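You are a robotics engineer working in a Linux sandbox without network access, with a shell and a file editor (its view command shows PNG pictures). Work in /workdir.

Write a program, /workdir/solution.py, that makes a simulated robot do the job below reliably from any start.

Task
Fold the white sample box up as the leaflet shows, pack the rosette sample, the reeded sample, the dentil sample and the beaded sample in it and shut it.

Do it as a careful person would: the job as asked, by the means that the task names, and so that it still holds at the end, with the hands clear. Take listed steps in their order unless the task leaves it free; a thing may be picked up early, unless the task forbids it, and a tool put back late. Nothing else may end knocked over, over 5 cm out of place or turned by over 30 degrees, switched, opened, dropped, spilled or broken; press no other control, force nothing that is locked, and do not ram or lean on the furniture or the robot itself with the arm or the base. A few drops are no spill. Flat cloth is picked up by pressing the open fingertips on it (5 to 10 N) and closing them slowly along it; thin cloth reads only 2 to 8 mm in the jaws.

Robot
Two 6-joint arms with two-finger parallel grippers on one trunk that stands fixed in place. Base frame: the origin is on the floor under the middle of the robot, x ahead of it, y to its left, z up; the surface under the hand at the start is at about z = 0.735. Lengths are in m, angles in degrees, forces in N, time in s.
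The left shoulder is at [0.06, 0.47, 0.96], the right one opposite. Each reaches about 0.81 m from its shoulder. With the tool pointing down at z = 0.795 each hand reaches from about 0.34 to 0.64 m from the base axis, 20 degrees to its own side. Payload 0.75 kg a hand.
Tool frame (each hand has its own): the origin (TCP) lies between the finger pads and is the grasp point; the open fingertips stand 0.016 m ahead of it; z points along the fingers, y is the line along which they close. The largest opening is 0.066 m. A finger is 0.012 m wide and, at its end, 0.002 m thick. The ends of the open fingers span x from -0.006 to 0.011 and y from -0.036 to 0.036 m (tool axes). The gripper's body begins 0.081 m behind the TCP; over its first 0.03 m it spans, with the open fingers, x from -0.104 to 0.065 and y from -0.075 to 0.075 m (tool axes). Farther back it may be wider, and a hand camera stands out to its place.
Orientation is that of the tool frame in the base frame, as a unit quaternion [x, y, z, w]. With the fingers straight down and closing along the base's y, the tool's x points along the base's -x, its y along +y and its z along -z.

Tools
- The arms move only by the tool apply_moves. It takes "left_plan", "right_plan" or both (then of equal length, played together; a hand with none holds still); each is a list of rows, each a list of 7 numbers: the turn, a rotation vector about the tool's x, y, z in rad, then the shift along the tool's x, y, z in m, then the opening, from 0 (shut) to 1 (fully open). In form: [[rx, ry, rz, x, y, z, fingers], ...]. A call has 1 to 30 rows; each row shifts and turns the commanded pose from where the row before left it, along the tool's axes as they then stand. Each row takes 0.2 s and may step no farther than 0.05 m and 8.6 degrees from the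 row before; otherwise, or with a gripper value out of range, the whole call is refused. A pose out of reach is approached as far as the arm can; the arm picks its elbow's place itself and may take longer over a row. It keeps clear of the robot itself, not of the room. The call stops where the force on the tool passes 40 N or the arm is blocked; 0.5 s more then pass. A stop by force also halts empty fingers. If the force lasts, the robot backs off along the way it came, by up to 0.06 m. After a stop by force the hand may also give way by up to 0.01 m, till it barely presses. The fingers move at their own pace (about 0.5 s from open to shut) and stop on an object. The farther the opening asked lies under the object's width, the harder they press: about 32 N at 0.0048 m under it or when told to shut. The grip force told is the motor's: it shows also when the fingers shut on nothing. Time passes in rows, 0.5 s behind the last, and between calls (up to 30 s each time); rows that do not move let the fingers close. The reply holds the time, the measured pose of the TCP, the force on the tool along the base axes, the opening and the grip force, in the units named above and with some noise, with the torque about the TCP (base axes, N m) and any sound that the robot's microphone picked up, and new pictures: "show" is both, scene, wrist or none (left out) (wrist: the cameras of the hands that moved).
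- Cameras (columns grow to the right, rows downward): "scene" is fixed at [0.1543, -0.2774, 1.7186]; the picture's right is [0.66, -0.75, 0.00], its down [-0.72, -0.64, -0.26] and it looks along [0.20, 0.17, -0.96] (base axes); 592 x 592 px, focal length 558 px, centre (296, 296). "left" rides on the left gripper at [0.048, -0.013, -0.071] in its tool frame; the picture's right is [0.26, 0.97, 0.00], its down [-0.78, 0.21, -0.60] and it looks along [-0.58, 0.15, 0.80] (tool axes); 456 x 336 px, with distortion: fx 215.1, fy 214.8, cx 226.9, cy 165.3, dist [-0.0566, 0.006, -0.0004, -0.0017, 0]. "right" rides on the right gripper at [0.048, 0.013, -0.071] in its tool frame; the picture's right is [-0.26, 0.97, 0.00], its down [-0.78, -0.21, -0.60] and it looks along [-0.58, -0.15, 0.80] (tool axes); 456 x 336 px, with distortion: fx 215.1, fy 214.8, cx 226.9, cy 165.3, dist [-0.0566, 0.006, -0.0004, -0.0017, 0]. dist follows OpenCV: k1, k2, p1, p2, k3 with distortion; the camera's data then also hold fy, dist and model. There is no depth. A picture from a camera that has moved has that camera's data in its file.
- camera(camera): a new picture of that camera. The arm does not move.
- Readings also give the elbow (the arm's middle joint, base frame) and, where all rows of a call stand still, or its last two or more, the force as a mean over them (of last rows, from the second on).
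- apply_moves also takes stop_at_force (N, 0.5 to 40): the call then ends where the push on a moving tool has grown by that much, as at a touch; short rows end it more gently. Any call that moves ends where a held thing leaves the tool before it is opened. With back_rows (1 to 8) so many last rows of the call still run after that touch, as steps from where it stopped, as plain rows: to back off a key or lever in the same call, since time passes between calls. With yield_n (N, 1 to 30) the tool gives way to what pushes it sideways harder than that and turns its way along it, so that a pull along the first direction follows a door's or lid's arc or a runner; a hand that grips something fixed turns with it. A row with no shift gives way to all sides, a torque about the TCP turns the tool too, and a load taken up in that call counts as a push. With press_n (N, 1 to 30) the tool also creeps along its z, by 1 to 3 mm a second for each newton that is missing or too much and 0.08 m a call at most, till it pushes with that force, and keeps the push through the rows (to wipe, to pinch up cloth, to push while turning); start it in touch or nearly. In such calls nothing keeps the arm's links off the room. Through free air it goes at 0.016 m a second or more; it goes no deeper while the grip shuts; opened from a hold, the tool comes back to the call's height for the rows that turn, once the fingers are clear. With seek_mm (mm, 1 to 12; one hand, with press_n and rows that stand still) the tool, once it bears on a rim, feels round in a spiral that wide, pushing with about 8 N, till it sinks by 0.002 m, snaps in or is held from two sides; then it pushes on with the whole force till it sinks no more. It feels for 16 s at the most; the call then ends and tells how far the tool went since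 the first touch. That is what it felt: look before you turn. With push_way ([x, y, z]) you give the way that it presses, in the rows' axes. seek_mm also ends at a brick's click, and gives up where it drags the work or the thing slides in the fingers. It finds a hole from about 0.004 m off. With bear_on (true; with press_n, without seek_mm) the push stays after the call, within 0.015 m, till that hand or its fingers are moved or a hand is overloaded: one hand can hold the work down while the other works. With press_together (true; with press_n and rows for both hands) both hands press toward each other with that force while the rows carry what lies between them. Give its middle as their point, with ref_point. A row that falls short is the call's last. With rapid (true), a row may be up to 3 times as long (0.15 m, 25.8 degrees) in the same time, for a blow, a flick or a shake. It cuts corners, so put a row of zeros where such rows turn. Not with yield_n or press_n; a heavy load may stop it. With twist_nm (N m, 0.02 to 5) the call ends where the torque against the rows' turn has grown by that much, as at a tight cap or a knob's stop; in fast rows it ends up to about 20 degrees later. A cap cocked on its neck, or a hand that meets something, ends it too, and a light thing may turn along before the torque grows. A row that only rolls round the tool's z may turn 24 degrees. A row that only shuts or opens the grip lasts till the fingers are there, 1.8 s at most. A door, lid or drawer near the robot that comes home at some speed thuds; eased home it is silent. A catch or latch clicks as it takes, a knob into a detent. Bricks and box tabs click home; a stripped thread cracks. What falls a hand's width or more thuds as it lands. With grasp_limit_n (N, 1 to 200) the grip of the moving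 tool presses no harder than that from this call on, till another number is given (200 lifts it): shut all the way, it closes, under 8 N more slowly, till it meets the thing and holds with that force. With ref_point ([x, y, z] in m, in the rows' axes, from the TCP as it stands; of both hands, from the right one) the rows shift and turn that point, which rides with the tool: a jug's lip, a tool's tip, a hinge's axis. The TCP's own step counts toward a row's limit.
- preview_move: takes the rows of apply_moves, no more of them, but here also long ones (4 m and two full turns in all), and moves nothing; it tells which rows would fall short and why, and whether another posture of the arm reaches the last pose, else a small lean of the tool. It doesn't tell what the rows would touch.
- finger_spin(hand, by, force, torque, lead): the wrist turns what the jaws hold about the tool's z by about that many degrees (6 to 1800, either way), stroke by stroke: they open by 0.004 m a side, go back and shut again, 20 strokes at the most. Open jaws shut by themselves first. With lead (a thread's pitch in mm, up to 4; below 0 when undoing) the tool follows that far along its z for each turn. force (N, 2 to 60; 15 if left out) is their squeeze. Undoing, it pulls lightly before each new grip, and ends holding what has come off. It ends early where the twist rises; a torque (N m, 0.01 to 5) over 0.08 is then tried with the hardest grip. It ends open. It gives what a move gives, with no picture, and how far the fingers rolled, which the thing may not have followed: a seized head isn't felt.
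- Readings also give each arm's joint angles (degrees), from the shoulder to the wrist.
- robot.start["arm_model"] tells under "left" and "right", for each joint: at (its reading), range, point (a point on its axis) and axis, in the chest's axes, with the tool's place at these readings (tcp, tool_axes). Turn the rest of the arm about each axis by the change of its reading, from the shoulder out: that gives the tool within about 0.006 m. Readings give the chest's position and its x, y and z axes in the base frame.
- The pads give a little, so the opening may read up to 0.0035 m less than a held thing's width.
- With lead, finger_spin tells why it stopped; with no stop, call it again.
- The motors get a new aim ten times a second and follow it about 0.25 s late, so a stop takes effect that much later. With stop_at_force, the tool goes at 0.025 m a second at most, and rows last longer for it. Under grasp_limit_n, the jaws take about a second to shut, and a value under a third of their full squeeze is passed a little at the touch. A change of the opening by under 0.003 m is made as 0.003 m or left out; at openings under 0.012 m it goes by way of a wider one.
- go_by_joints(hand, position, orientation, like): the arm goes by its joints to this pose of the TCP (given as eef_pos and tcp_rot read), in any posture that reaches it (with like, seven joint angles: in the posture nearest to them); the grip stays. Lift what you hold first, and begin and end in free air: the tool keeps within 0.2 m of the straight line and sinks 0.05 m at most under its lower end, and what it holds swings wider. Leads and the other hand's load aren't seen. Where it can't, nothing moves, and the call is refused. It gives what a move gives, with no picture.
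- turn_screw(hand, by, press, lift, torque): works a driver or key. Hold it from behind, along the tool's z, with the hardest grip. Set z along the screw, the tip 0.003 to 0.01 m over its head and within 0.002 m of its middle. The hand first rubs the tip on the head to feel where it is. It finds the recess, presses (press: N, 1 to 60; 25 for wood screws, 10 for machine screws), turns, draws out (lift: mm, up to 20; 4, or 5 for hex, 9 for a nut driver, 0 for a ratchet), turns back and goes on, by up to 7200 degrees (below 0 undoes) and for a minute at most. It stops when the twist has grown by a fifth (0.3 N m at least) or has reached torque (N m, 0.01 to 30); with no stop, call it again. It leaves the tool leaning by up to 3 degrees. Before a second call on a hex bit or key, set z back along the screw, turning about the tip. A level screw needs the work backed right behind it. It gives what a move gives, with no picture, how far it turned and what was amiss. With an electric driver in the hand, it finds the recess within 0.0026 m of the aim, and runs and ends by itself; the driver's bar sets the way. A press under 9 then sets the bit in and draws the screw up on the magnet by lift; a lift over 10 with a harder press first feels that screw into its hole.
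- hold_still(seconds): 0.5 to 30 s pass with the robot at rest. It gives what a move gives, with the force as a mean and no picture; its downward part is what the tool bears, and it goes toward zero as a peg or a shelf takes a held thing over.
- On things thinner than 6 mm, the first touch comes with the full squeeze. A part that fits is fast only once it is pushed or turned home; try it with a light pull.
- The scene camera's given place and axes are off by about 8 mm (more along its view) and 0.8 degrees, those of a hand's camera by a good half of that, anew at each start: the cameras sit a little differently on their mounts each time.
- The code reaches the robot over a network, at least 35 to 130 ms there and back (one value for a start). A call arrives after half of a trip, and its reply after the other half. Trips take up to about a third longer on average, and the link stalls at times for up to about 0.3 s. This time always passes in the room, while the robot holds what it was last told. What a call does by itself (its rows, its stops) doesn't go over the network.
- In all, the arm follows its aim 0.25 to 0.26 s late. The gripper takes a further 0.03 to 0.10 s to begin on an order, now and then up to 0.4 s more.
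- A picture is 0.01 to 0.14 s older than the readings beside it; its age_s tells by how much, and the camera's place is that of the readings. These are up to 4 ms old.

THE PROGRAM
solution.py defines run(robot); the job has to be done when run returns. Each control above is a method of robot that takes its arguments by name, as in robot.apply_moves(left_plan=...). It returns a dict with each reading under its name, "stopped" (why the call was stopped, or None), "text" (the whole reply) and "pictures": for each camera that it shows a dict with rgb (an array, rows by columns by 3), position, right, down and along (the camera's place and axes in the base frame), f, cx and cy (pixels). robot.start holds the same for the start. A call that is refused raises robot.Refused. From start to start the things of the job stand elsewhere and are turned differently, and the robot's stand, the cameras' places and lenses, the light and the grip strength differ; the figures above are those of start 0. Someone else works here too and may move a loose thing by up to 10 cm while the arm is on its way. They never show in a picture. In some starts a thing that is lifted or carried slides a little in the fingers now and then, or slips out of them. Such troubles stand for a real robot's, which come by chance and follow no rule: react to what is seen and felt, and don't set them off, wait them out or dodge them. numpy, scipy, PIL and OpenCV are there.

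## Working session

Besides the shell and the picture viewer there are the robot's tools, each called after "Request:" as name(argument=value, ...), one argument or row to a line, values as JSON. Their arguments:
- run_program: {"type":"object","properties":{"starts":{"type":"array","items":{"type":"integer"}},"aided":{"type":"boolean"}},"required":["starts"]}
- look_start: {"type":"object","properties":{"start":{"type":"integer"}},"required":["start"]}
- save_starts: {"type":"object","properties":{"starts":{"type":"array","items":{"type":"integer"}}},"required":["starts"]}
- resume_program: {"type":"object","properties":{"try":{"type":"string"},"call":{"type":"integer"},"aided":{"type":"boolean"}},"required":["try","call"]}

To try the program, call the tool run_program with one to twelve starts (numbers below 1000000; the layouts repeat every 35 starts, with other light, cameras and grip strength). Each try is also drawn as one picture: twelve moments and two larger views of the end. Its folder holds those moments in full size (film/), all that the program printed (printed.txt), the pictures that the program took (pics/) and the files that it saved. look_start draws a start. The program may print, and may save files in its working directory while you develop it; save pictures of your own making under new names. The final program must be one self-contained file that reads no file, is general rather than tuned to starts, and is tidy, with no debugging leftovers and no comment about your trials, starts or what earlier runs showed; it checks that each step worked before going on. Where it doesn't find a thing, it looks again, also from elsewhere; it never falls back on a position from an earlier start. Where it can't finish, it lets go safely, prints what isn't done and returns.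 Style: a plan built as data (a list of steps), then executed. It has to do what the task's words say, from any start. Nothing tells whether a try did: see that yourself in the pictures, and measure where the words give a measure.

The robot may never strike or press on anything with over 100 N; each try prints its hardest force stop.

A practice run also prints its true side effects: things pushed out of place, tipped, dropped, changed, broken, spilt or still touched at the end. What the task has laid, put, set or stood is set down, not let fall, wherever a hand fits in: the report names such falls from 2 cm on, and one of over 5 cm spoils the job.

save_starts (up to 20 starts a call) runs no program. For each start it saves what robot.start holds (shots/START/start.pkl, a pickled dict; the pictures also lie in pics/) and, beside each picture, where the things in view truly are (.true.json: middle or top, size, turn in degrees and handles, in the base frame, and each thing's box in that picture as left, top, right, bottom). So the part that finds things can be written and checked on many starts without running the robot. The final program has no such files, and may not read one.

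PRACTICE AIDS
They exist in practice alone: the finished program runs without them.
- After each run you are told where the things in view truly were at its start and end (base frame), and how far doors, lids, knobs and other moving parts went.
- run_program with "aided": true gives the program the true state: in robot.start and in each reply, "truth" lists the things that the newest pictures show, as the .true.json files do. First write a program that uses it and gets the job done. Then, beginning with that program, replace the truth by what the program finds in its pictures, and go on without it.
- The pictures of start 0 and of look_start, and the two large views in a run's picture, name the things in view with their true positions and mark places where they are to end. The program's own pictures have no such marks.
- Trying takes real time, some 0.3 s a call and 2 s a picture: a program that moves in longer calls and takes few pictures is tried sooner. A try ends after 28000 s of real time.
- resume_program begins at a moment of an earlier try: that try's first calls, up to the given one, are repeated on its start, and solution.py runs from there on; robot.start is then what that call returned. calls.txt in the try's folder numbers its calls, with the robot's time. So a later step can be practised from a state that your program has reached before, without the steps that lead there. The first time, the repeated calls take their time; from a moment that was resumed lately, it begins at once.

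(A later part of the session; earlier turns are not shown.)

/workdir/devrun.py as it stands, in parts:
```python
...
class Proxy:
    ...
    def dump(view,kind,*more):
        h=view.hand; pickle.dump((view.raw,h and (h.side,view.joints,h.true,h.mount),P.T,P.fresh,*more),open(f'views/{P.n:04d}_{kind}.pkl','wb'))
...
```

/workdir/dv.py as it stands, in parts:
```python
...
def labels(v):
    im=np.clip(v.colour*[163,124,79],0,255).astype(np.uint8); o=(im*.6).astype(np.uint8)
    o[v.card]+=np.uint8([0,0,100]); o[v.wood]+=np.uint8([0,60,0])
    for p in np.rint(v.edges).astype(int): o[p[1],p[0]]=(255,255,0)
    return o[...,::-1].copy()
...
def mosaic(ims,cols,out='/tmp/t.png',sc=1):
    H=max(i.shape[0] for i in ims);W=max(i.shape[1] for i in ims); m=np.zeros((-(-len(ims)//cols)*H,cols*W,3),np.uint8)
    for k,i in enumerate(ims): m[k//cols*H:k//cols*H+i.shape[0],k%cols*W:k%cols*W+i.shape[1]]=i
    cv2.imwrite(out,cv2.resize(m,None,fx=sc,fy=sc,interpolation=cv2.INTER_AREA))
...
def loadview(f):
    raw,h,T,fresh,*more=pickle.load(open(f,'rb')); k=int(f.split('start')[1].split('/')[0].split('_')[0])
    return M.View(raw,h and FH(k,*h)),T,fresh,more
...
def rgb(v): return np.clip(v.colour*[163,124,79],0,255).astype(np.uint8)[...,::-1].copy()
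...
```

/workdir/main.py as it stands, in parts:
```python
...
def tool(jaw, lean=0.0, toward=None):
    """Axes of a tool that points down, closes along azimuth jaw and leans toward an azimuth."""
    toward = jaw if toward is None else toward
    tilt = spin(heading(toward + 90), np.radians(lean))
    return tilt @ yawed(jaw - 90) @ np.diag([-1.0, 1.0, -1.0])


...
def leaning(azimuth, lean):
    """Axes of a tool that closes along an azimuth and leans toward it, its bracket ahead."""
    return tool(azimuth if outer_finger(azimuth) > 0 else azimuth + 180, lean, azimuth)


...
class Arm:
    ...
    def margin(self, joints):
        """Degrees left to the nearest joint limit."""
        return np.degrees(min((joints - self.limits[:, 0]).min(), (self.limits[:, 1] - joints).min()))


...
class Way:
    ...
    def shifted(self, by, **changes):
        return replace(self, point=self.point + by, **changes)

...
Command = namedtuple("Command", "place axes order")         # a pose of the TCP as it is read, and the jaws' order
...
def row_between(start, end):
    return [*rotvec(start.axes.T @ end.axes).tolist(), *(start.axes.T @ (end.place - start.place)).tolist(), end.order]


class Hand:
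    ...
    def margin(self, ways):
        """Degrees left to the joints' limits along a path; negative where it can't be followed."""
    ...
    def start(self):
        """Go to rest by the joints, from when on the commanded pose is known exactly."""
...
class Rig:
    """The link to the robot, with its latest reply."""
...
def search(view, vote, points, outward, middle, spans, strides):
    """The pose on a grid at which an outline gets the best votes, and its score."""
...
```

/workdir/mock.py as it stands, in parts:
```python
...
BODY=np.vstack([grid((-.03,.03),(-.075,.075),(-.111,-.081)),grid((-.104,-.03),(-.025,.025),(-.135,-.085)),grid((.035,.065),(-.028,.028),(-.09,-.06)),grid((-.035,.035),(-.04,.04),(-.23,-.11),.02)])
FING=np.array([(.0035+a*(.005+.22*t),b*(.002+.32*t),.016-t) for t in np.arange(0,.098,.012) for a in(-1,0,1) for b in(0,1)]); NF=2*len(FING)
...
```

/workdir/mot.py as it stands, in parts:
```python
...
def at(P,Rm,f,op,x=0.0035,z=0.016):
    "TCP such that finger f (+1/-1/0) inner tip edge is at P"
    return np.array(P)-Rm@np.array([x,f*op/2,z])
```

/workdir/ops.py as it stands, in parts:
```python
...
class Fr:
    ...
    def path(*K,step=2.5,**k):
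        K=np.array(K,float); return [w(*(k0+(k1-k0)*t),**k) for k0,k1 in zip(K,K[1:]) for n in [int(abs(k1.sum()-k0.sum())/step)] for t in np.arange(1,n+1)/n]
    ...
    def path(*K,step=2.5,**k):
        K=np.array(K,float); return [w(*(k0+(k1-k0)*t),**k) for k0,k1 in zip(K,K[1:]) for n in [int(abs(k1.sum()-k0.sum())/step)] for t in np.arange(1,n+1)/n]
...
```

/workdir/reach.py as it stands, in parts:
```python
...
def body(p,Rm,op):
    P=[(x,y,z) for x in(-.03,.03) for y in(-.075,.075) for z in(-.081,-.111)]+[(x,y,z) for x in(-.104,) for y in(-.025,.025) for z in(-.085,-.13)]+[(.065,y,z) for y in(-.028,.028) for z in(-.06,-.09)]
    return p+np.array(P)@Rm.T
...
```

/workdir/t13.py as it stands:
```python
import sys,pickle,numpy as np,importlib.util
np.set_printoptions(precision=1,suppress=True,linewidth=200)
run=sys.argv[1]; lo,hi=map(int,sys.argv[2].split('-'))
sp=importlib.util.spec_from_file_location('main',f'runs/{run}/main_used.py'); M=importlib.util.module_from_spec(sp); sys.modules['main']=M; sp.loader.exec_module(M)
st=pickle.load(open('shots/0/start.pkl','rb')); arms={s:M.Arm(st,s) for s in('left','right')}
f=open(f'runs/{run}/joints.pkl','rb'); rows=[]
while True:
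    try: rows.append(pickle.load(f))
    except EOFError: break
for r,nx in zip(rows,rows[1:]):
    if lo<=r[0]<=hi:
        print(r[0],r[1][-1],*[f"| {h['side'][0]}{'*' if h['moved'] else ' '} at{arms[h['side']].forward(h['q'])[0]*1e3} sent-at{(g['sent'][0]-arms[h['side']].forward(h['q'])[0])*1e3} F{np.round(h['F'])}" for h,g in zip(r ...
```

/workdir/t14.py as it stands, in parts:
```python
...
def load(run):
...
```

```bash
cd /workdir; for k in 37 42 43 45 47 46 39; do echo "--- $k"; awk '/^== 15/{p=1} /^== 1[346]/{p=0} p' runs/046_start$k/log.txt | grep -E 'press:371|press_tabs:139|lock_front:14|heard|==' | sed -E 's/ (ros|ree|den|bea)=[^ ]*//g; s/left hand out of reach, approached as far as the arm can//' | cut -c1-200; done
```

```text
--- 37
== 15 lock the front wall's tabs call 485 t1044 real1695
486 lock_front:1402 R e[0.1 0.  0. ] F[10 12  1] op8.0/28 | 
493 lock_front>press_tabs>press:371 L e[ 1.1 -2.4  0.1] F[  4 -10  30] op0.0/24 | wt=60 bw=-1 @=0.354,-0.012,0,t1
494 lock_front>press_tabs:1391 R e[-0.5 -0.3  0. ] F[-2 -3 -1] op8.8/6 | wt=72 iw=109 bw=0 @=0.354,-0.012,0
495 lock_front>press_tabs:1392 | wt=80 iw=101 ls=89 rs=89 @=0.354,-0.012,-1 heard: click, click
496 lock_front:1405 R e[-0.5 -0.3  0.6] F[-5 -8  0] op30.0/0 | wt=82 iw=98
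497 lock_front:1406 L e[ 0.8 -0.5 -2.5] F[ 2  1 28] op0.0/23 | wt=84 iw=96
498 lock_front:1407 | wt=88 iw=93
--- 42
== 15 lock the front wall's tabs call 507 t1094 real1770
508 lock_front:1402 R e[ 0.   0.  -0.2] F[8 9 2] op8.5/25 | wt=59
517 lock_front>press_tabs>press:371 L e[-3.2 -0.2 -0.4] F[  5 -20  29] op0.0/0 | iw=119 bw=-1 @=0.357,-0.008,0
518 lock_front>press_tabs:1391 R e[-0.7 -1.  -0.6] F[2 2 1] op9.2/5 | wt=79 iw=101 rs=89 ls=89 bw=0
519 lock_front>press_tabs:1392 | wt=81 iw=100 heard: click, click
520 lock_front:1405 R e[-1.5 -1.6 -0.7] F[ 0  0 -1] op29.6/0 | wt=84 fw=91 iw=97
521 lock_front:1406 L e[-3.5  1.9 -2.9] F[ 2 -8 27] op0.0/0 | wt=86 iw=94 @=0.356,-0.008,0
522 lock_front:1407 | wt=90 iw=91
--- 43
== 15 lock the front wall's tabs call 470 t984 real1643
471 lock_front:1402 R e[-0.   0.  -0.2] F[13 14  3] op8.3/30 | wt=59
480 lock_front>press_tabs>press:371 L e[-1.1 -1.5 -0.1] F[  5 -16  28] op0.0/24 | 
481 lock_front>press_tabs:1391 R e[-1.  -1.4 -0.6] F[-1 -2  0] op9.0/5 | iw=109 wt=71 @=0.355,-0.012,-1
482 lock_front>press_tabs:1392 | iw=101 wt=79 rs=89 ls=89 heard: click, click
483 lock_front:1405 R e[-1.3 -2.8  0. ] F[-7 -8  2] op29.8/0 | iw=99 wt=80 fw=91
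484 lock_front:1406 L e[-1.4  0.4 -2.3] F[ 1 -2 27] op0.0/24 | wt=82
485 lock_front:1407 | iw=93 wt=87 fw=90
--- 45
== 15 lock the front wall's tabs call 446 t976 real1572
447 lock_front:1402 R e[-0.1  0.  -0.1] F[7 8 1] op8.2/18 | iw=120
452 lock_front>press_tabs>press:371 L e[ 1.3 -0.1 -0. ] F[  3 -14  29] op0.0/14 | iw=119 @=0.362,-0.013,-1,t1
453 lock_front>press_tabs:1391 R e[-0.7  0.2 -0.1] F[6 5 0] op8.2/18 | wt=61
454 lock_front>press_tabs:1392 | wt=62 iw=118
455 lock_front>press_tabs:1391 R e[-1.5  0.6 -0.2] F[-5 -6  0] op10.5/5 | wt=70 iw=108 bw=0 @=0.362,-0.013,-1
456 lock_front>press_tabs:1392 | 
457 lock_front>press_tabs:1391 R e[-1.6  0.6 -0.2] F[6 8 2] op10.5/5 | wt=69
458 lock_front>press_tabs:1392 | 
464 lock_front>press_tabs>press:371 L e[-0.6  1.  -0.6] F[ 0 -2 28] op0.0/14 | @=0.362,-0.012,-1
465 lock_front>press_tabs:1391 R e[-2.3  0.3 -0. ] F[1 3 1] op8.6/15 | 
466 lock_front>press_tabs:1392 | wt=70 iw=110 @=0.362,-0.013,-1
467 lock_front>press_tabs:1391 R e[-2.2  0.2 -0.4] F[0 0 0] op9.4/2 | wt=83 iw=98 rs=89 ls=89 heard: click, click
468 lock_front>press_tabs:1392 | wt=85 iw=95
469 lock_front:1405 R e[-2.2  0.3 -0.3] F[-4 -8 -1] op30.0/0 | wt=86 iw=94
470 lock_front:1406 L e[-0.3  2.4 -2.9] F[-2  4 29] op0.0/13 | wt=87 iw=93
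471 lock_front:1407 | wt=90 iw=91
--- 47
== 15 lock the front wall's tabs call 424 t934 real1576
425 lock_front:1402 R e[ 0.1 -0.  -0.2] F[8 9 1] op8.3/21 | wt=59
432 lock_front>press_tabs>press:371 L e[1.  2.2 0.2] F[-3  8 27] op0.0/2 | bw=-1
433 lock_front>press_tabs:1391 R e[-0.3 -0.3 -0.2] F[ 0 -1 -1] op9.1/5 | rs=89 bw=0 wt=75 ls=89 iw=105
434 lock_front>press_tabs:1392 | wt=80 iw=100 heard: click, click
435 lock_front:1405 R e[-1.  -0.5 -0.6] F[-6 -6 -2] op29.9/0 | wt=81 iw=98
436 lock_front:1406 L e[ 1.3  3.8 -2.2] F[-2  6 28] op0.0/2 | wt=84 iw=96
437 lock_front:1407 | wt=90 iw=91
--- 46
== 15 lock the front wall's tabs call 422 t926 real1531
423 lock_front:1402 R e[ 0.1 -0.1  0. ] F[ 9 11  4] op8.4/26 | 
432 lock_front>press_tabs>press:371 L e[ 0.5 -0.3 -0.3] F[ 0  2 15] op0.0/13 |  : row 5 (row 5: the arm would meet the robot's body; short by 0.013 m and 1.0 degrees)
== 15 lock the front wall's tabs call 480 t1048 real1753
481 lock_front:1402 R e[ 0.2 -0.1 -0. ] F[5 3 4] op8.4/27 | iw=120
488 lock_front>press_tabs>press:371 L e[-0.2  2.  -0.2] F[-1 -1 19] op0.0/16 |  : row 5 (row 5: the arm would meet the robot's body; short by 0.007 m and 1.0 degrees)
== 15 lock the front wall's tabs call 534 t1161 real1955
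535 lock_front:1402 R e[ 0.2  0.  -0. ] F[-2 -4 -1] op8.4/27 | 
544 lock_front>press_tabs>press:371 L e[-0.8  0.2 -0.3] F[-2  0 28] op0.0/12 | 
545 lock_front>press_tabs:1391 R e[-0.1  0.4 -0.1] F[5 6 0] op9.2/5 | wt=75 iw=106 ls=89
546 lock_front>press_tabs:1392 | wt=80 iw=100 heard: click, click
547 lock_front:1405 R e[-0.5 -0.   0.1] F[-2 -3 -2] op30.5/0 | wt=82 iw=99
548 lock_front:1406 L e[-0.8  1.1 -2.5] F[ 0 -8 28] op0.0/12 | wt=83 iw=97
549 lock_front:1407 | wt=88 iw=93
--- 39
== 15 lock the front wall's tabs call 459 t1000 real1667
460 lock_front:1402 R e[ 0.  -0.1 -0.2] F[14 15  1] op8.6/18 | iw=120
465 lock_front>press_tabs>press:371 L e[-1.  -0.2 -0.1] F[ 1 -7 23] op0.0/8 | iw=119 : row 6 (row 6: the arm would meet the robot's body; short by 0.009 m and 1.0 degrees)
== 15 lock the front wall's tabs call 517 t1131 real1907
518 lock_front:1402 R e[ 0.  -0.1  0.1] F[3 2 2] op8.6/23 | 
527 lock_front>press_tabs>press:371 L e[ 1.   1.8 -0. ] F[ 1 -7 25] op0.0/5 | 
528 lock_front>press_tabs:1391 R e[-0.1 -0.4 -0. ] F[-10 -10   1] op8.9/6 | iw=119
529 lock_front>press_tabs:1392 | wt=64 iw=116
530 lock_front>press_tabs:1391 R e[ 0.2  1.1 -0. ] F[-5 -5  1] op11.9/2 | wt=70 iw=107
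531 lock_front>press_tabs:1392 | 
532 lock_front>press_tabs:1391 R e[ 0.1  1.  -0. ] F[-4 -3  2] op11.9/2 | 
533 lock_front>press_tabs:1392 | wt=69 iw=108
538 lock_front>press_tabs>press:371 L e[ 2.   0.9 -2.1] F[ 0  2 23] op0.0/6 | rs=89 wt=81 ls=89 iw=98 : row 6 (row 6: the arm would meet the robot's body; short by 0.01 m and 1.0 degrees) heard: click
== 15 lock the front wall's tabs call 566 t1239 real2123
567 lock_front:1402 R e[-0.1 -0.   0. ] F[3 2 0] op8.6/22 | 
572 lock_front>press_tabs>press:371 L e[ 0.6  1.7 -1.7] F[ 0  2 27] op0.0/18 | 
573 lock_front>press_tabs:1391 R e[0.1 0.6 0.6] F[-10 -10   0] op9.2/5 | 
574 lock_front>press_tabs:1392 | 
575 lock_front>press_tabs:1391 R e[0.2 0.7 0.4] F[2 3 0] op10.6/0 | wt=81 iw=99
576 lock_front>press_tabs:1392 | wt=85 iw=96
577 lock_front>press_tabs:1391 R e[0.4 0.7 0.4] F[8 9 1] op8.9/9 | iw=95
578 lock_front>press_tabs:1392 | 
582 lock_front>press_tabs>press:371 L e[ 0.   1.5 -2.4] F[  3 -12  27] op0.0/18 | 
583 lock_front>press_tabs:1391 R e[-0.1  1.   0.3] F[2 3 0] op8.9/9 | 
584 lock_front>press_tabs:1392 | 
585 lock_front>press_tabs:1391 R e[-0.1  0.8  0.8] F[-2 -1  1] op9.9/1 | wt=87 iw=94
586 lock_front>press_tabs:1392 | wt=89 iw=92
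587 lock_front>press_tabs:1391 R e[0.1 1.1 0.9] F[-10 -10   0] op8.6/11 | 
588 lock_front>press_tabs:1392 | 
592 lock_front>press_tabs>press:371 L e[ 0.9  0.9 -2.9] F[-2  2 28] op0.0/18 | 
593 lock_front>press_tabs:1391 R e[0.4 1.7 1.1] F[-2 -2  0] op8.6/12 | 
594 lock_front>press_tabs:1392 | 
595 lock_front>press_tabs:1391 R e[1.2 1.1 0.9] F[ 2  2 -1] op9.6/1 | 
596 lock_front>press_tabs:1392 | 
597 lock_front>press_tabs:1391 R e[1.1 1.1 0.9] F[-5 -5  0] op8.6/12 | 
598 lock_front>press_tabs:1392 | 
```

```bash
cd /workdir; awk '$1>=534 && $1<=567 || /SEE 5[4-6]/' runs/046_start39/log.txt | grep -v '^==' | sed -E 's/ (ros|ree|den|bea)=[^ ]*//g; s/left hand out of reach, approached as far as the arm can//' | cut -c1-200; echo; awk '$1>=551 && $1<=590 || /SEE 5[5-9]/' runs/046_start38/log.txt | grep -v '^==' | sed -E 's/ (ros|ree|den|bea)=[^ ]*//g; s/hand out of reach, approached as far as the arm can//' | cut -c1-200; python3 t13.py 046_start38 538-547
```

```text
534 press>travel>lift:382 L e[ 2.1 -1.4  6. ] F[ 1 -3 -6] op0.0/6 | wt=64 iw=114
535 press_tabs>press>travel:356 L e[-0.7  1.4 -2.5] F[-4 15  3] op0.0/6 | 
536 lock_front>press_tabs>press:369 L e[-0.6  0.5 -2.5] F[ 0 -3  4] op0.0/6 | 
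537 press_tabs>press>settle:338 L e[ 1.1  0.2 -0.8] F[  2 -10  -5] op0.0/6 | 
538 lock_front>press_tabs>press:371 L e[ 2.   0.9 -2.1] F[ 0  2 23] op0.0/6 | rs=89 wt=81 ls=89 iw=98 : row 6 (row 6: the arm would meet the robot's body; short by 0.01 m and 1.0 degrees) heard: click
539 recover>park>travel:356 L e[ -4.7   6.4 -19.8] F[10 -8 -3] op65.7/0 | @=0.350,-0.011,-1
540 recover>park>start:399 | 
541 recover>let_go:1150 R e[ 0.3 -0.2  0.3] F[0 2 3] op21.5/0 | wt=80 iw=99 @=0.351,-0.010,-1
542 recover>let_go:1151 R e[ 0.9 -1.  -4.1] F[11 11 -8] op21.8/0 | @=0.350,-0.010,-1
543 recover>park>travel:356 R e[-3.   1.5 -3.5] F[11  8  2] op66.0/0 | 
544 recover>park>start:399 | 
545 view_of>picture>travel:356 L e[0.7 0.9 1.3] F[-10  13  -5] op65.7/0 | 
546 look>view_of>picture:970 | 
  SEE 547 n368 a0.99 0.356,-0.009,-0.4  err[ 1.1 -0.   0.4]
548 stage>press>travel:356 L e[-10.1  42.1 100.2] F[10 -9 -4] op9.2/0 | 
549 stage>press>travel:356 L e[0.7 0.5 1.4] F[-7  8  6] op0.0/18 | 
550 lift_front>stage>press:369 L e[-0.1 -0.9  0.7] F[-6  7  6] op0.0/17 | 
551 lift_front>stage>press:371 L e[ 0.4 -1.6  0.2] F[-6  8 31] op0.0/18 | @=0.351,-0.010,-1
552 view_of>picture>travel:356 R e[ 3.  -1.6 -1.3] F[-11 -13  -5] op66.0/0 | 
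553 look>view_of>picture:970 | @=0.351,-0.011,-1
555 view_of>picture>travel:356 R e[1.4 2.1 0.7] F[14  8 -2] op66.0/0 | 
556 look>view_of>picture:970 | 
  SEE 557 n468 a0.94 0.357,-0.009,-0.3 front wall=90 inner wall=87 err[  0.7   1.    0.5   0.5 -92.1] BAD
558 roll_front>travel:356 R e[-0.3 -1.3  0.9] F[-9 -5  6] op56.8/0 | 
559 roll_front:1373 R e[-1.2  0.4 -2.3] F[-10  -6   6] op46.9/0 | 
560 roll_front:1373 R e[ 0.1 -3.5 -3.9] F[-10  -9   4] op40.9/0 | 
561 roll_front:1373 R e[ 2.  -4.8 -4.9] F[-13 -13   3] op29.0/0 | 
562 roll_front:1373 R e[ 2.7 -6.4 -4.6] F[-1 -1  2] op20.1/0 | 
563 roll_front:1376 R e[ 2.5 -1.6  0.6] F[-11 -12   3] op26.1/0 | 
564 roll_front:1378 R e[-0.8 -1.8 -5.6] F[-4 -5  4] op25.7/0 | wt=79 iw=100
565 roll_front:1379 R e[ 1.  -0.2 -6. ] F[17 20 -7] op8.6/23 | iw=102 @=0.352,-0.011,0
566 roll_front:1381 | 
567 lock_front:1402 R e[-0.1 -0.   0. ] F[3 2 0] op8.6/22 | 

  SEE 550 n248 a0.99 0.303,0.029,-3.3  err[ 0.6  0.5 -0.2]
551 view_of>picture>travel:356 L e[ 0.  -2.8 -0.4] F[ 10 -12   5] op66.1/0 | 
552 look>view_of>picture:970 | 
  SEE 553 n269 a0.99 0.304,0.029,-3.3  err[ 0.8  0.3 -0.2]
554 park>park>travel:356 L e[ 1.1 -1.8  0.2] F[12 -8  1] op66.1/0 | 
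555 carry>grip>travel:356 R e[2.2 1.7 9.9] F[1 4 4] op30.0/0 |  right : row 14 (row 14: the arm would meet the robot's body; short by 0.008 m and 0.0 degrees)
556 stage>carry>grip:1135 R e[ 2.   2.2 38.9] F[1 3 4] op30.0/0 |  right : row 1 (row 1: the arm would meet the robot's body; short by 0.003 m and 0.0 degrees)
557 carry>grip>settle:338 R e[ 1.9  2.  38.6] F[2 3 5] op30.0/0 |  right : row 1 (row 1: the arm would meet the robot's body; short by 0.018 m and 1.0 degrees)
558 recover>start:399 | 
559 recover>let_go:1150 R e[ 2.3 -0.9 -0.4] F[-2 -9 -1] op41.7/0 | 
560 recover>let_go:1151 R e[ -0.6  -5.3 -15.1] F[ 0 -1 -8] op42.0/0 | 
561 recover>park>travel:356 R e[-0.1 -1.9 -2.9] F[10  7  0] op66.1/0 | 
562 recover>park>start:399 | 
563 view_of>picture>travel:356 L e[ 2.2  0.  -3.2] F[-10  14  -4] op66.1/0 | 
564 look>view_of>picture:970 | 
  SEE 565 n265 a0.97 0.305,0.029,-3.0  err[1.8 0.4 0.1]
566 park>park>travel:356 L e[-0.3 -2.3 -4.4] F[11 -9  0] op66.1/0 | 
567 carry>grip>travel:356 R e[-2.7  1.8 16.5] F[1 4 5] op30.0/0 |  right : row 14 (row 14: the arm would meet the robot's body; short by 0.016 m and 0.0 degrees)
568 stage>carry>grip:1135 R e[-2.5  2.5 44.5] F[1 3 5] op30.0/0 |  right : row 2 (row 2: the arm would meet the robot's body; short by 0.009 m and 0.0 degrees)
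569 recover>start:399 | 
570 recover>let_go:1150 R e[ 3.3 -1.8 -1.6] F[ -2 -13   0] op41.4/0 | 
571 recover>let_go:1151 R e[  1.4  -4.8 -14.1] F[ 0 -2 -6] op41.7/0 | 
572 recover>park>travel:356 R e[ 0.8 -1.3 -4. ] F[11  8  0] op65.5/0 | 
573 recover>park>start:399 | 
574 view_of>picture>travel:356 L e[1.6 2.3 1. ] F[-9 14 -5] op66.1/0 | 
575 look>view_of>picture:970 | 
  SEE 576 n262 a0.96 0.305,0.029,-3.0  err[1.8 0.4 0.1]
577 park>park>travel:356 L e[ 0.8 -0.9 -1.3] F[12 -8  1] op66.1/0 | 
578 carry>grip>travel:356 R e[-2.3  0.8 13.5] F[2 5 5] op29.7/0 |  right : row 14 (row 14: the arm would meet the robot's body; short by 0.012 m and 0.0 degrees)
579 stage>carry>grip:1135 R e[-2.1  1.2 43.9] F[1 4 4] op29.7/0 |  right : row 1 (row 1: the arm would meet the robot's body; short by 0.003 m and 0.0 degrees)
580 carry>grip>settle:338 R e[-2.1  1.  43.5] F[1 3 4] op29.7/0 |  right : row 1 (row 1: the arm would meet the robot's body; short by 0.017 m and 1.0 degrees)
581 recover>start:399 | 
582 recover>let_go:1150 R e[ 2.6 -1.4 -0.1] F[2 2 1] op41.4/0 | 
583 recover>let_go:1151 R e[  1.7  -1.5 -10.3] F[ 1  5 -6] op41.4/0 | 
584 recover>park>travel:356 R e[ 2.8  0.8 -2.5] F[10  7  1] op65.5/0 | 
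585 recover>park>start:399 | 
538 press | l* at[290.7 -57.4 810.8] sent-at[-0.1  2.5 -5.1] F[ 0. -4.  5.] | r  at[396.6 -73.1 754.9] sent-at[ 4.4  6.7 12.1] F[6. 7. 1.]
539 settle | l* at[289.7 -53.5 805.2] sent-at[-2.9  2.9 -6.5] F[ 2. -3.  3.] | r  at[396.6 -73.1 754.9] sent-at[ 4.4  6.7 12.1] F[6. 8. 1.]
540 press | l* at[289.3 -53.7 798.6] sent-at[ 1.9 -4.9 13.8] F[ 2. -4. 21.] | r  at[396.6 -73.  754.9] sent-at[ 4.4  6.5 15.6] F[4. 6. 0.]
541 travel | l* at[289.2 -53.5 798.3] sent-at[ 1.9 -4.9 13.8] F[ 2. -4. 21.] | r  at[396.7 -73.  754.9] sent-at[ 4.4  6.5 15.6] F[ 4.  6. -0.]
542 let_go | l  at[289.3 -52.7 797.5] sent-at[ 1.8 -5.7 14.6] F[ 2. -2. 22.] | r* at[396.8 -73.8 754.4] sent-at[ 4.2  7.3 16.1] F[-2. -5.  0.]
543 let_go | l  at[289.3 -52.7 797.5] sent-at[ 1.8 -5.7 14.6] F[ 2. -2. 23.] | r* at[397.  -74.1 771.8] sent-at[ 8.2 10.3 32.2] F[-2. -2. -7.]
544 travel | l  at[289.3 -52.8 797.5] sent-at[ 1.8 -5.7 14.6] F[ 2. -1. 21.] | r* at[ 331.6 -296.2  938.9] sent-at[ 2.1 -0.3 10.2] F[10.  8.  1.]
545 start | l  at[289.4 -52.7 797.5] sent-at[ 1.8 -5.7 14.6] F[ 1. -1. 23.] | r  at[ 331.9 -297.2  938.3] sent-at[0.2 0.  1.7] F[3. 1. 5.]
546 travel | l* at[326.6 310.5 925.9] sent-at[ 1.  -4.8 21.3] F[11. -9. -1.] | r  at[ 331.6 -297.8  937.6] sent-at[0.5 0.6 2.4] F[1. 2. 3.]
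547 start | l  at[327.9 305.6 931.5] sent-at[ 0.4 -0.3  9.1] F[11. -8.  1.] | r  at[ 331.5 -298.   937.5] sent-at[0.6 0.7 2.5] F[0. 0. 2.]
```

```bash
cd /workdir; cp solution.py /tmp/wrapper.py; cat > solution.py <<'EOF'
import sys; sys.path.insert(0,'/workdir')
import main as M, numpy as np, re, pickle
def run(robot):
    rig=M.Rig(robot); rig.left.start(); rig.right.start(); out=[]
    for hand in (rig.left,rig.right):
        oris=[(90,0,0),(180,0,0),(0,0,0),(155,25,155),(135,30,135),(90,22,90*hand.sign),(90,44,90*hand.sign),(180,25,180),(120,25,120),(270,42,90),(90,30,180)] if hand is rig.left else [(90,0,0),(180,0,0),(0,0,0),(90,44,-90),(90,20,-110)]
        for o in oris:
            for z in (-0.02,0.0,0.025,0.05,0.075):
                for op in ((0,1) if z==0.025 else (0,)):
                    ax=M.tool(*o); y=-0.06 if hand is rig.left else 0.0
                    cs=[hand.sent]+[M.Command(np.array([x,y,M.TABLE+zz+0.016]),ax,op) for x,zz in [(0.40,0.19),(0.40,z)]+[(x,z) for x in np.arange(.37,.12,-.03)]]
                    try: r=robot.preview_move(**{hand.side+'_plan':[M.row_between(a,b) for a,b in zip(cs,cs[1:])]})
                    except robot.Refused as e: print(hand.side,o,z,'refused',e); continue
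                    t=r['text']; m=re.search(r"row (\d+): ([^;]*); short by ([\d.]+) m",t)
                    if m: x=cs[int(m[1])].place[0]+float(m[3]); out.append((hand.side,o,z,op,x,m[2])); print(hand.side,o,z,op,round(x,3),m[1],m[2])
                    else: print(hand.side,o,z,op,t[:300])
    pickle.dump(out,open('body.pkl','wb'))
EOF
```

```text
(no output)
```

Request:
run_program(
  starts=[0],
  aided=true,
)

```text
start 0: the program ran to its end; ended at 9 s after 98 calls; force stops 0; side effects: none; picture: runs/047_start0/film.png
truly, at the start (base frame, m): white sample box middle [0.292, 0.02, 0.736], turned -59.0 degrees; rosette sample middle [0.374, -0.35, 0.748], turned 7.0 degrees; white sample box inside top [0.293, 0.021, 0.738], turned -59.0 degrees; reeded sample middle [0.464, -0.339, 0.748], turned 11.0 degrees; dentil sample middle [0.364, -0.267, 0.748], turned 2.0 degrees; beaded sample middle [0.454, -0.256, 0.748], turned 10.0 degrees; white sample box front wall middle [0.21, -0.029, 0.736], turned to -0.0 degrees (shut 90.0, open 0.0); white sample box right side middle [0.352, -0.078, 0.736], turned to 0.0 degrees (shut 90.0, open 0.0); white sample box right front ear middle [0.269, -0.129, 0.736], turned to -0.0 degrees (shut 90.0, open 0.0); white sample box wall top middle [0.187, -0.043, 0.736], turned to -0.0 degrees (shut 90.0, open 0.0); white sample box inner wall middle [0.165, -0.057, 0.736], turned to 0.0 degrees (shut 90.0, open 0.0); white sample box back wall middle [0.373, 0.07, 0.736], turned to -0.0 degrees (shut 90.0, open 0.0); white sample box right back ear middle [0.432, -0.028, 0.736], turned to 0.0 degrees (shut 90.0, open 0.0); white sample box left side middle [0.232, 0.119, 0.736],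 turned to 0.0 degrees (shut 90.0, open 0.0); white sample box left back ear middle [0.313, 0.168, 0.736], turned to 0.0 degrees (shut 90.0, open 0.0); white sample box lid middle [0.45, 0.117, 0.736], turned to 0.0 degrees (shut 90.0, open 0.0)
truly, at the end (base frame, m): white sample box middle [0.292, 0.02, 0.736], turned -59.0 degrees; rosette sample middle [0.374, -0.35, 0.748], turned 7.0 degrees; white sample box inside top [0.293, 0.021, 0.738], turned -59.0 degrees; reeded sample middle [0.464, -0.339, 0.748], turned 11.0 degrees; dentil sample middle [0.364, -0.267, 0.748], turned 2.0 degrees; beaded sample middle [0.454, -0.256, 0.748], turned 10.0 degrees; sample tray middle [0.414, -0.303, 0.741], turned 7.0 degrees; white sample box left lid wing middle [0.398, 0.208, 0.736], turned to 0.0 degrees (shut 90.0, open 0.0); white sample box left back ear middle [0.313, 0.168, 0.736], turned to 0.0 degrees (shut 90.0, open 0.0); white sample box right front ear middle [0.269, -0.129, 0.736], turned to -0.0 degrees (shut 90.0, open 0.0); white sample box left side middle [0.232, 0.119, 0.736], turned to 0.0 degrees (shut 90.0, open 0.0); white sample box lid middle [0.45, 0.117, 0.736], turned to 0.0 degrees (shut 90.0, open 0.0); white sample box back wall middle [0.373, 0.07, 0.736], turned to -0.0 degrees (shut 90.0, open 0.0); white sample box lid flap middle [0.523, 0.162, 0.736], turned to 0.0 degrees (shut 90.0, open 0.0); white sample box right side middle [0.352, -0.078, 0.736], turned to 0.0 degrees (shut 90.0, open 0.0); white sample box right back ear middle [0.432, -0.028, 0.736], turned to 0.0 degrees (shut 90.0, open 0.0)
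truly, parts that move: white sample box front wall turns from 90 (shut) to 0 (open) degrees: -0 at the start, -0 to -0 on the way, -0 at the end; white sample box right side turns from 90 (shut) to 0 (open) degrees: 0 at the start, 0 to 0 on the way, 0 at the end; white sample box right front ear turns from 90 (shut) to 0 (open) degrees: -0 at the start, -0 to -0 on the way, -0 at the end; white sample box wall top turns from 90 (shut) to 0 (open) degrees: -0 at the start, -0 to -0 on the way, -0 at the end; white sample box inner wall turns from 90 (shut) to 0 (open) degrees: 0 at the start, 0 to 0 on the way, 0 at the end; white sample box back wall turns from 90 (shut) to 0 (open) degrees: -0 at the start, -0 to -0 on the way, -0 at the end; white sample box right back ear turns from 90 (shut) to 0 (open) degrees: 0 at the start, 0 to 0 on the way, 0 at the end; white sample box left side turns from 90 (shut) to 0 (open) degrees: 0 at the start, 0 to 0 on the way, 0 at the end
-0.02 0 0.274 7 the arm would meet the robot's body
left (90, 30, 180) 0.0 0 0.275 7 the arm would meet the robot's body
left (90, 30, 180) 0.025 0 0.275 7 the arm would meet the robot's body
left (90, 30, 180) 0.025 1 0.275 7 the arm would meet the robot's body
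left (90, 30, 180) 0.05 0 0.261 7 the arm would meet the robot's body
left (90, 30, 180) 0.075 0 0.199 9 the arm would meet the robot's body
right (90, 0, 0) -0.02 0 0.242 8 the arm would meet the robot's body
right (90, 0, 0) 0.0 0 0.241 8 the arm would meet the robot's body
right (90, 0, 0) 0.025 0 0.205 9 the arm would meet the robot's body
right (90, 0, 0) 0.025 1 0.205 9 the arm would meet the robot's body
right (90, 0, 0) 0.05 0 0.195 9 the arm would meet the robot's body
right (90, 0, 0) 0.075 0 0.19 10 the arm would meet the robot's body
right (180, 0, 0) -0.02 0 0.254 7 the arm would meet the robot's body
right (180, 0, 0) 0.0 0 0.254 7 the arm would meet the robot's body
right (180, 0, 0) 0.025 0 0.239 8 the arm would meet the robot's body
right (180, 0, 0) 0.025 1 0.239 8 the arm would meet the robot's body
right (180, 0, 0) 0.05 0 0.234 8 the arm would meet the robot's body
right (180, 0, 0) 0.075 0 0.224 8 the arm would meet the robot's body
right (0, 0, 0) -0.02 0 0.254 7 the arm would meet the robot's body
right (0, 0, 0) 0.0 0 0.254 7 the arm would meet the robot's body
right (0, 0, 0) 0.025 0 0.239 8 the arm would meet the robot's body
right (0, 0, 0) 0.025 1 0.239 8 the arm would meet the robot's body
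right (0, 0, 0) 0.05 0 0.234 8 the arm would meet the robot's body
right (0, 0, 0) 0.075 0 0.224 8 the arm would meet the robot's body
right (90, 44, -90) -0.02 0 0.242 8 the arm would meet the robot's body
right (90, 44, -90) 0.0 0 0.242 8 the arm would meet the robot's body
right (90, 44, -90) 0.025 0 0.232 8 the arm would meet the robot's body
right (90, 44, -90) 0.025 1 0.232 8 the arm would meet the robot's body
right (90, 44, -90) 0.05 0 0.205 9 the arm would meet the robot's body
right (90, 44, -90) 0.075 0 0.205 9 the arm would meet the robot's body
right (90, 20, -110) -0.02 0 0.252 8 the arm would meet the robot's body
right (90, 20, -110) 0.0 0 0.251 8 the arm would meet the robot's body
right (90, 20, -110) 0.025 0 0.212 9 the arm would meet the robot's body
right (90, 20, -110) 0.025 1 0.212 9 the arm would meet the robot's body
right (90, 20, -110) 0.05 0 0.21 9 the arm would meet the robot's body
right (90, 20, -110) 0.075 0 0.196 9 the arm would meet the robot's body
```

```bash
cd /workdir; cp /tmp/wrapper.py solution.py; cat > t20.py <<'EOF'
import pickle,numpy as np,main as M,collections
from scipy.optimize import least_squares
D=pickle.load(open('runs/047_start0/body.pkl','rb')); t=collections.defaultdict(list)
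for s,o,z,op,x,why in D:
    if not op: t[s,o].append(round(x,3) if 'body' in why else why[:10])
for k,v in t.items(): print(k,v)
EOF
python3 t20.py
```

```text
('left', (90, 0, 0)) ['the arm is', 'the arm is', 'the arm is', 'the arm is', 'the arm is']
('left', (180, 0, 0)) ['the arm is', 'the arm is', 'the arm is', 'the arm is', 'the arm is']
('left', (0, 0, 0)) ['the arm is', 'the arm is', 'the arm is', 'the arm is', 'the arm is']
('left', (155, 25, 155)) [np.float64(0.283), np.float64(0.282), np.float64(0.282), np.float64(0.259), np.float64(0.244)]
('left', (135, 30, 135)) [np.float64(0.269), np.float64(0.268), np.float64(0.268), np.float64(0.262), np.float64(0.245)]
('left', (90, 22, 90)) [np.float64(0.243), np.float64(0.242), np.float64(0.205), np.float64(0.205), np.float64(0.195)]
('left', (90, 44, 90)) [np.float64(0.243), np.float64(0.242), np.float64(0.233), np.float64(0.205), np.float64(0.205)]
('left', (180, 25, 180)) ['the arm is', 'the arm is', 'the arm is', 'the arm is', 'the arm is']
('left', (120, 25, 120)) [np.float64(0.246), np.float64(0.245), np.float64(0.245), np.float64(0.238), np.float64(0.226)]
('left', (270, 42, 90)) ['joint 6 at', 'joint 6 at', 'joint 6 at', 'joint 6 at', 'joint 6 at']
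('left', (90, 30, 180)) [np.float64(0.274), np.float64(0.275), np.float64(0.275), np.float64(0.261), np.float64(0.199)]
('right', (90, 0, 0)) [np.float64(0.242), np.float64(0.241), np.float64(0.205), np.float64(0.195), np.float64(0.19)]
('right', (180, 0, 0)) [np.float64(0.254), np.float64(0.254), np.float64(0.239), np.float64(0.234), np.float64(0.224)]
('right', (0, 0, 0)) [np.float64(0.254), np.float64(0.254), np.float64(0.239), np.float64(0.234), np.float64(0.224)]
('right', (90, 44, -90)) [np.float64(0.242), np.float64(0.242), np.float64(0.232), np.float64(0.205), np.float64(0.205)]
('right', (90, 20, -110)) [np.float64(0.252), np.float64(0.251), np.float64(0.212), np.float64(0.21), np.float64(0.196)]
```

```bash
cd /workdir; cat > t21.py <<'EOF'
import pickle,numpy as np,main as M
from scipy.spatial import cKDTree
from mock import BODY,FING
class R: start=pickle.load(open('shots/0/start.pkl','rb'))
rig=M.Rig(R); box=M.Box(*M.FOR_FRONT)
def cloud(w): F=FING+[0,w.opening/2,0]; return w.tcp+np.vstack([F,F*[1,-1,1],BODY])@w.axes.T
r=M.Way(box.at(.05,M.FRONT+.002,.007),M.leaning(-90,0),.009); Rc=cloud(r)
for du in(.11,.10):
  for jaw,lean,to in[(155,25,155),(135,30,135),(135,25,135),(135,20,135),(120,25,120),(155,25,120),(155,20,120),(155,25,100),(145,22,125),(140,25,120),(170,25,100),(180,20,110),(90,25,110),(120,25,140),(110,25,140)]:
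    w=M.Way(box.at(.05-du,M.FRONT+.003,.053),M.tool(jaw,lean,to)); C=cloud(w)
    up=min(cKDTree(Rc).query(cloud(w.shifted(M.UP*z)))[0].min() for z in(-.004,0,.02,.04,.06))
    print(du,jaw,lean,to,'hands',round(up*1e3),'margin',round(rig.left.margin([w,w.shifted(M.UP*.05)])),round(rig.left.margin([w.shifted([.012,-.012,0])])),'tcp x',w.tcp[0].round(3),'min x low',C[C[:,2]<.833+.04,0].min().round(3))
EOF
python3 t21.py
```

```text
0.11 155 25 155 hands 40 margin 22 19 tcp x 0.29 min x low 0.174
0.11 135 30 135 hands 39 margin 27 25 tcp x 0.292 min x low 0.185
0.11 135 25 135 hands 32 margin 26 23 tcp x 0.293 min x low 0.19
0.11 135 20 135 hands 26 margin 24 20 tcp x 0.294 min x low 0.198
0.11 120 25 120 hands 15 margin 27 24 tcp x 0.295 min x low 0.207
0.11 155 25 120 hands 19 margin 27 24 tcp x 0.293 min x low 0.195
0.11 155 20 120 hands 16 margin 25 22 tcp x 0.294 min x low 0.199
0.11 155 25 100 hands 4 margin 27 24 tcp x 0.295 min x low 0.209
0.11 145 22 125 hands 22 margin 25 22 tcp x 0.294 min x low 0.198
0.11 140 25 120 hands 23 margin 27 24 tcp x 0.294 min x low 0.199
0.11 170 25 100 hands 10 margin 27 24 tcp x 0.294 min x low 0.211
0.11 180 20 110 hands 16 margin 20 21 tcp x 0.293 min x low 0.208
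0.11 90 25 110 hands 2 margin 27 24 tcp x 0.296 min x low 0.219
0.11 120 25 140 hands 26 margin 25 22 tcp x 0.293 min x low 0.197
0.11 110 25 140 hands 9 margin 25 22 tcp x 0.293 min x low 0.197
0.1 155 25 155 hands 30 margin 22 19 tcp x 0.3 min x low 0.184
0.1 135 30 135 hands 32 margin 27 24 tcp x 0.302 min x low 0.195
0.1 135 25 135 hands 26 margin 25 22 tcp x 0.303 min x low 0.2
0.1 135 20 135 hands 20 margin 23 20 tcp x 0.304 min x low 0.208
0.1 120 25 120 hands 14 margin 26 23 tcp x 0.305 min x low 0.217
0.1 155 25 120 hands 9 margin 26 23 tcp x 0.303 min x low 0.205
0.1 155 20 120 hands 8 margin 24 21 tcp x 0.304 min x low 0.209
0.1 155 25 100 hands 2 margin 26 23 tcp x 0.305 min x low 0.219
0.1 145 22 125 hands 12 margin 25 22 tcp x 0.304 min x low 0.208
0.1 140 25 120 hands 14 margin 26 23 tcp x 0.304 min x low 0.209
0.1 170 25 100 hands 3 margin 26 23 tcp x 0.304 min x low 0.221
0.1 180 20 110 hands 6 margin 21 21 tcp x 0.303 min x low 0.218
0.1 90 25 110 hands 1 margin 26 23 tcp x 0.306 min x low 0.229
0.1 120 25 140 hands 21 margin 24 21 tcp x 0.303 min x low 0.207
0.1 110 25 140 hands 7 margin 24 21 tcp x 0.303 min x low 0.207
```

```bash
cd /workdir; grep -E "^ *(53[89]|54[0-4]|55[4-8]) " runs/046_start38/calls.txt | cut -c1-160; head -3 runs/046_start38/calls.txt | cut -c1-200; for k in 42 43; do grep -B14 -A3 TROUBLE runs/046_start$k/log.txt | sed -E 's/ (ros|ree|den|bea)=[^ ]*//g' | cut -c1-180; done
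```

```text
538 1121.2 s apply_moves
539 1122.0 s apply_moves
540 1123.8 s apply_moves
541 1124.7 s apply_moves
542 1126.5 s apply_moves
543 1127.7 s apply_moves
544 1130.8 s apply_moves
554 1148.0 s apply_moves
555 1151.9 s apply_moves
556 1152.7 s apply_moves
557 1153.5 s apply_moves
558 1154.4 s go_by_joints
1 2.8 s go_by_joints
2 4.0 s go_by_joints
3 4.1 s camera
468 lift_front>roll_panel:1302 R e[ 1.6 -5.9 -0.8] F[-15 -24   0] op2.6/14 | wt=6 fw=77 iw=28 rfe=88
469 lift_front>roll_panel:1304 | fw=78 iw=27
470 lift_front>roll_panel:1305 R e[ 2.  -2.3 -0.5] F[16 19 -4] op2.2/11 | wt=7 fw=50 iw=49 rfe=87
471 lift_front>roll_panel>let_go:1150 R e[ 1.1 -2.5 -0.4] F[10 13 -5] op15.5/0 | wt=8 fw=44 iw=51
472 lift_front>roll_panel>let_go:1151 R e[-0.4 -1.1 -0.8] F[ 0 -1 -7] op15.5/0 | 
473 view_of>picture>travel:356 R e[-0.7  0.  -1.4] F[14 17  2] op65.5/0 | 
474 look>view_of>picture:970 | 
476 view_of>picture>travel:356 R e[-1.4 -0.  -0.4] F[14  7 -3] op65.5/0 | 
477 look>view_of>picture:970 | 
  SEE 478 n498 a0.91 0.354,-0.009,-0.3 front wall=37 inner wall=134 err[-1.1 -1.4 -0.3 -7.4 75.1] BAD
479 recover>park>travel:356 R e[ 0.3  0.4 -0.4] F[12  6  0] op65.5/0 | 
480 park>travel>lift:382 L e[-0.8 -1.5 -1.4] F[-2  1 -7] op0.0/21 | rfe=86 @=0.357,-0.006,0
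481 recover>park>travel:356 L e[-12.7 -89.4 -30.8] F[ 9 -7 -4] op45.1/0 | 
482 recover>park>travel:356 L e[-2.  -0.4 -0.5] F[12 -8 -2] op65.9/0 | 
TROUBLE
== 13 stand the front wall up call 482 t1034 real1657
483 view_of>picture>travel:356 L e[ 0.2 -2.   0.4] F[-11  14  -5] op65.9/0 | 
484 look>view_of>picture:970 | 
53 move_tray>drag>press:369 R e[-1.1 -0.3  0. ] F[-3 -3  5] op0.0/24 | 
54 move_tray>drag>press:371 R e[-1.5  0.3 -0.1] F[-15 -12  19] op0.0/24 | tray=0.444,-0.122,0.741,-111
55 clear_bench>move_tray>drag:1090 R e[3.8 5.2 0.2] F[12  5  3] op0.0/24 | tray=0.428,-0.421,0.741,-111
56 move_tray>drag>lift:382 R e[ 0.9  2.3 -1.3] F[-2  0 -8] op0.0/23 | tray=0.428,-0.422,0.741,-111
57 view_of>picture>travel:356 R e[-0.7  0.9 -2.2] F[ 2  0 -8] op65.6/0 | 
58 look_for_tray>view_of>picture:970 | 
  TRAY 59 [ 428.4 -426.4  -17. ] s0.38 [ 0.4 -4.4]
60 view_of>picture>travel:356 R e[ 0.2 -0.4 -1.6] F[ 1  1 -7] op65.6/0 | 
61 look_for_tray>view_of>picture:970 | 
  TRAY 62 [ 432.8 -426.8  -20. ] s0.43 [ 4.8 -4.8]
63 view_of>picture>travel:356 R e[-1.1 -1.2 -1. ] F[ 2 -2  6] op65.6/0 | 
64 look_for_tray>view_of>picture:970 | 
  TRAY 65 [ 423.6 -424.   -18.5] s0.38 [-4.4 -2. ]
66 recover>park>travel:356 R e[ 2.5  1.6 -1.6] F[13  6  1] op65.6/0 | 
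TROUBLE
== 1 draw the tray aside call 66 t130 real178
  TRAY 67 [ 428.  -400.8   70. ] s0.73 [ 0.  21.2]
68 view_of>picture>travel:356 R e[0.4 2.2 1.8] F[-14   4  -4] op65.6/0 | 
```

```bash
cd /workdir; grep -h TRAY runs/046_*/log.txt | awk '{for(i=1;i<=NF;i++) if($i ~ /^s0|^s1/) printf "%s ",$i} END{print ""}'; grep TRAY runs/046_start43/log.txt; cat > /tmp/v.py <<'EOF'
import sys; sys.path.insert(0,'/workdir')
from dv import *
ims=[]
for n in(59,62,70):
    f=glob.glob(f'runs/046_start43/views/{n:04d}_tray.pkl')
    if f: v,T,fr,more=loadview(f[0]); ims+= [rgb(v),labels(v)]
mosaic(ims[::2]+ims[1::2],len(ims)//2)
EOF
python3 /tmp/v.py
```

```text
s0.90 s0.45 s0.60 s0.94 s0.47 s0.63 s0.94 s0.47 s1.00 s1.00 s0.94 s0.96 s0.96 s0.43 s0.94 s0.94 s0.50 s0.65 s0.67 s0.92 s0.80 s0.66 s0.92 s0.65 s0.96 s0.94 s0.38 s0.43 s0.38 s0.73 s0.94 s0.92 s0.47 s0.53 s0.90 s0.96 s0.94 s0.54 s0.94 s0.94 s0.62 s0.92 s0.94 s0.90 s0.92 s0.92 s1.00 s0.94 s0.94 s0.94 s0.94 s0.96 
  TRAY 45 [ 440.  -103.2  -20. ] s0.65 [-3.  20.8]
  TRAY 48 [ 440.  -127.2   67. ] s0.96 [-3.  -3.2]
  TRAY 51 [ 442.3 -125.8   69. ] s0.94 [-0.7 -1.8]
  TRAY 59 [ 428.4 -426.4  -17. ] s0.38 [ 0.4 -4.4]
  TRAY 62 [ 432.8 -426.8  -20. ] s0.43 [ 4.8 -4.8]
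  TRAY 65 [ 423.6 -424.   -18.5] s0.38 [-4.4 -2. ]
  TRAY 67 [ 428.  -400.8   70. ] s0.73 [ 0.  21.2]
  TRAY 70 [ 424.4 -423.6   67. ] s0.94 [-3.6 -1.6]
  TRAY 798 [ 425.9 -425.4   67.4] s0.92 [-2.1 -3.4]
  TRAY 806 [ 443.6 -130.8  -21.5] s0.47 [-4.4 -0.8]
  TRAY 809 [ 450.4 -133.6  -23. ] s0.53 [ 2.4 -3.6]
```

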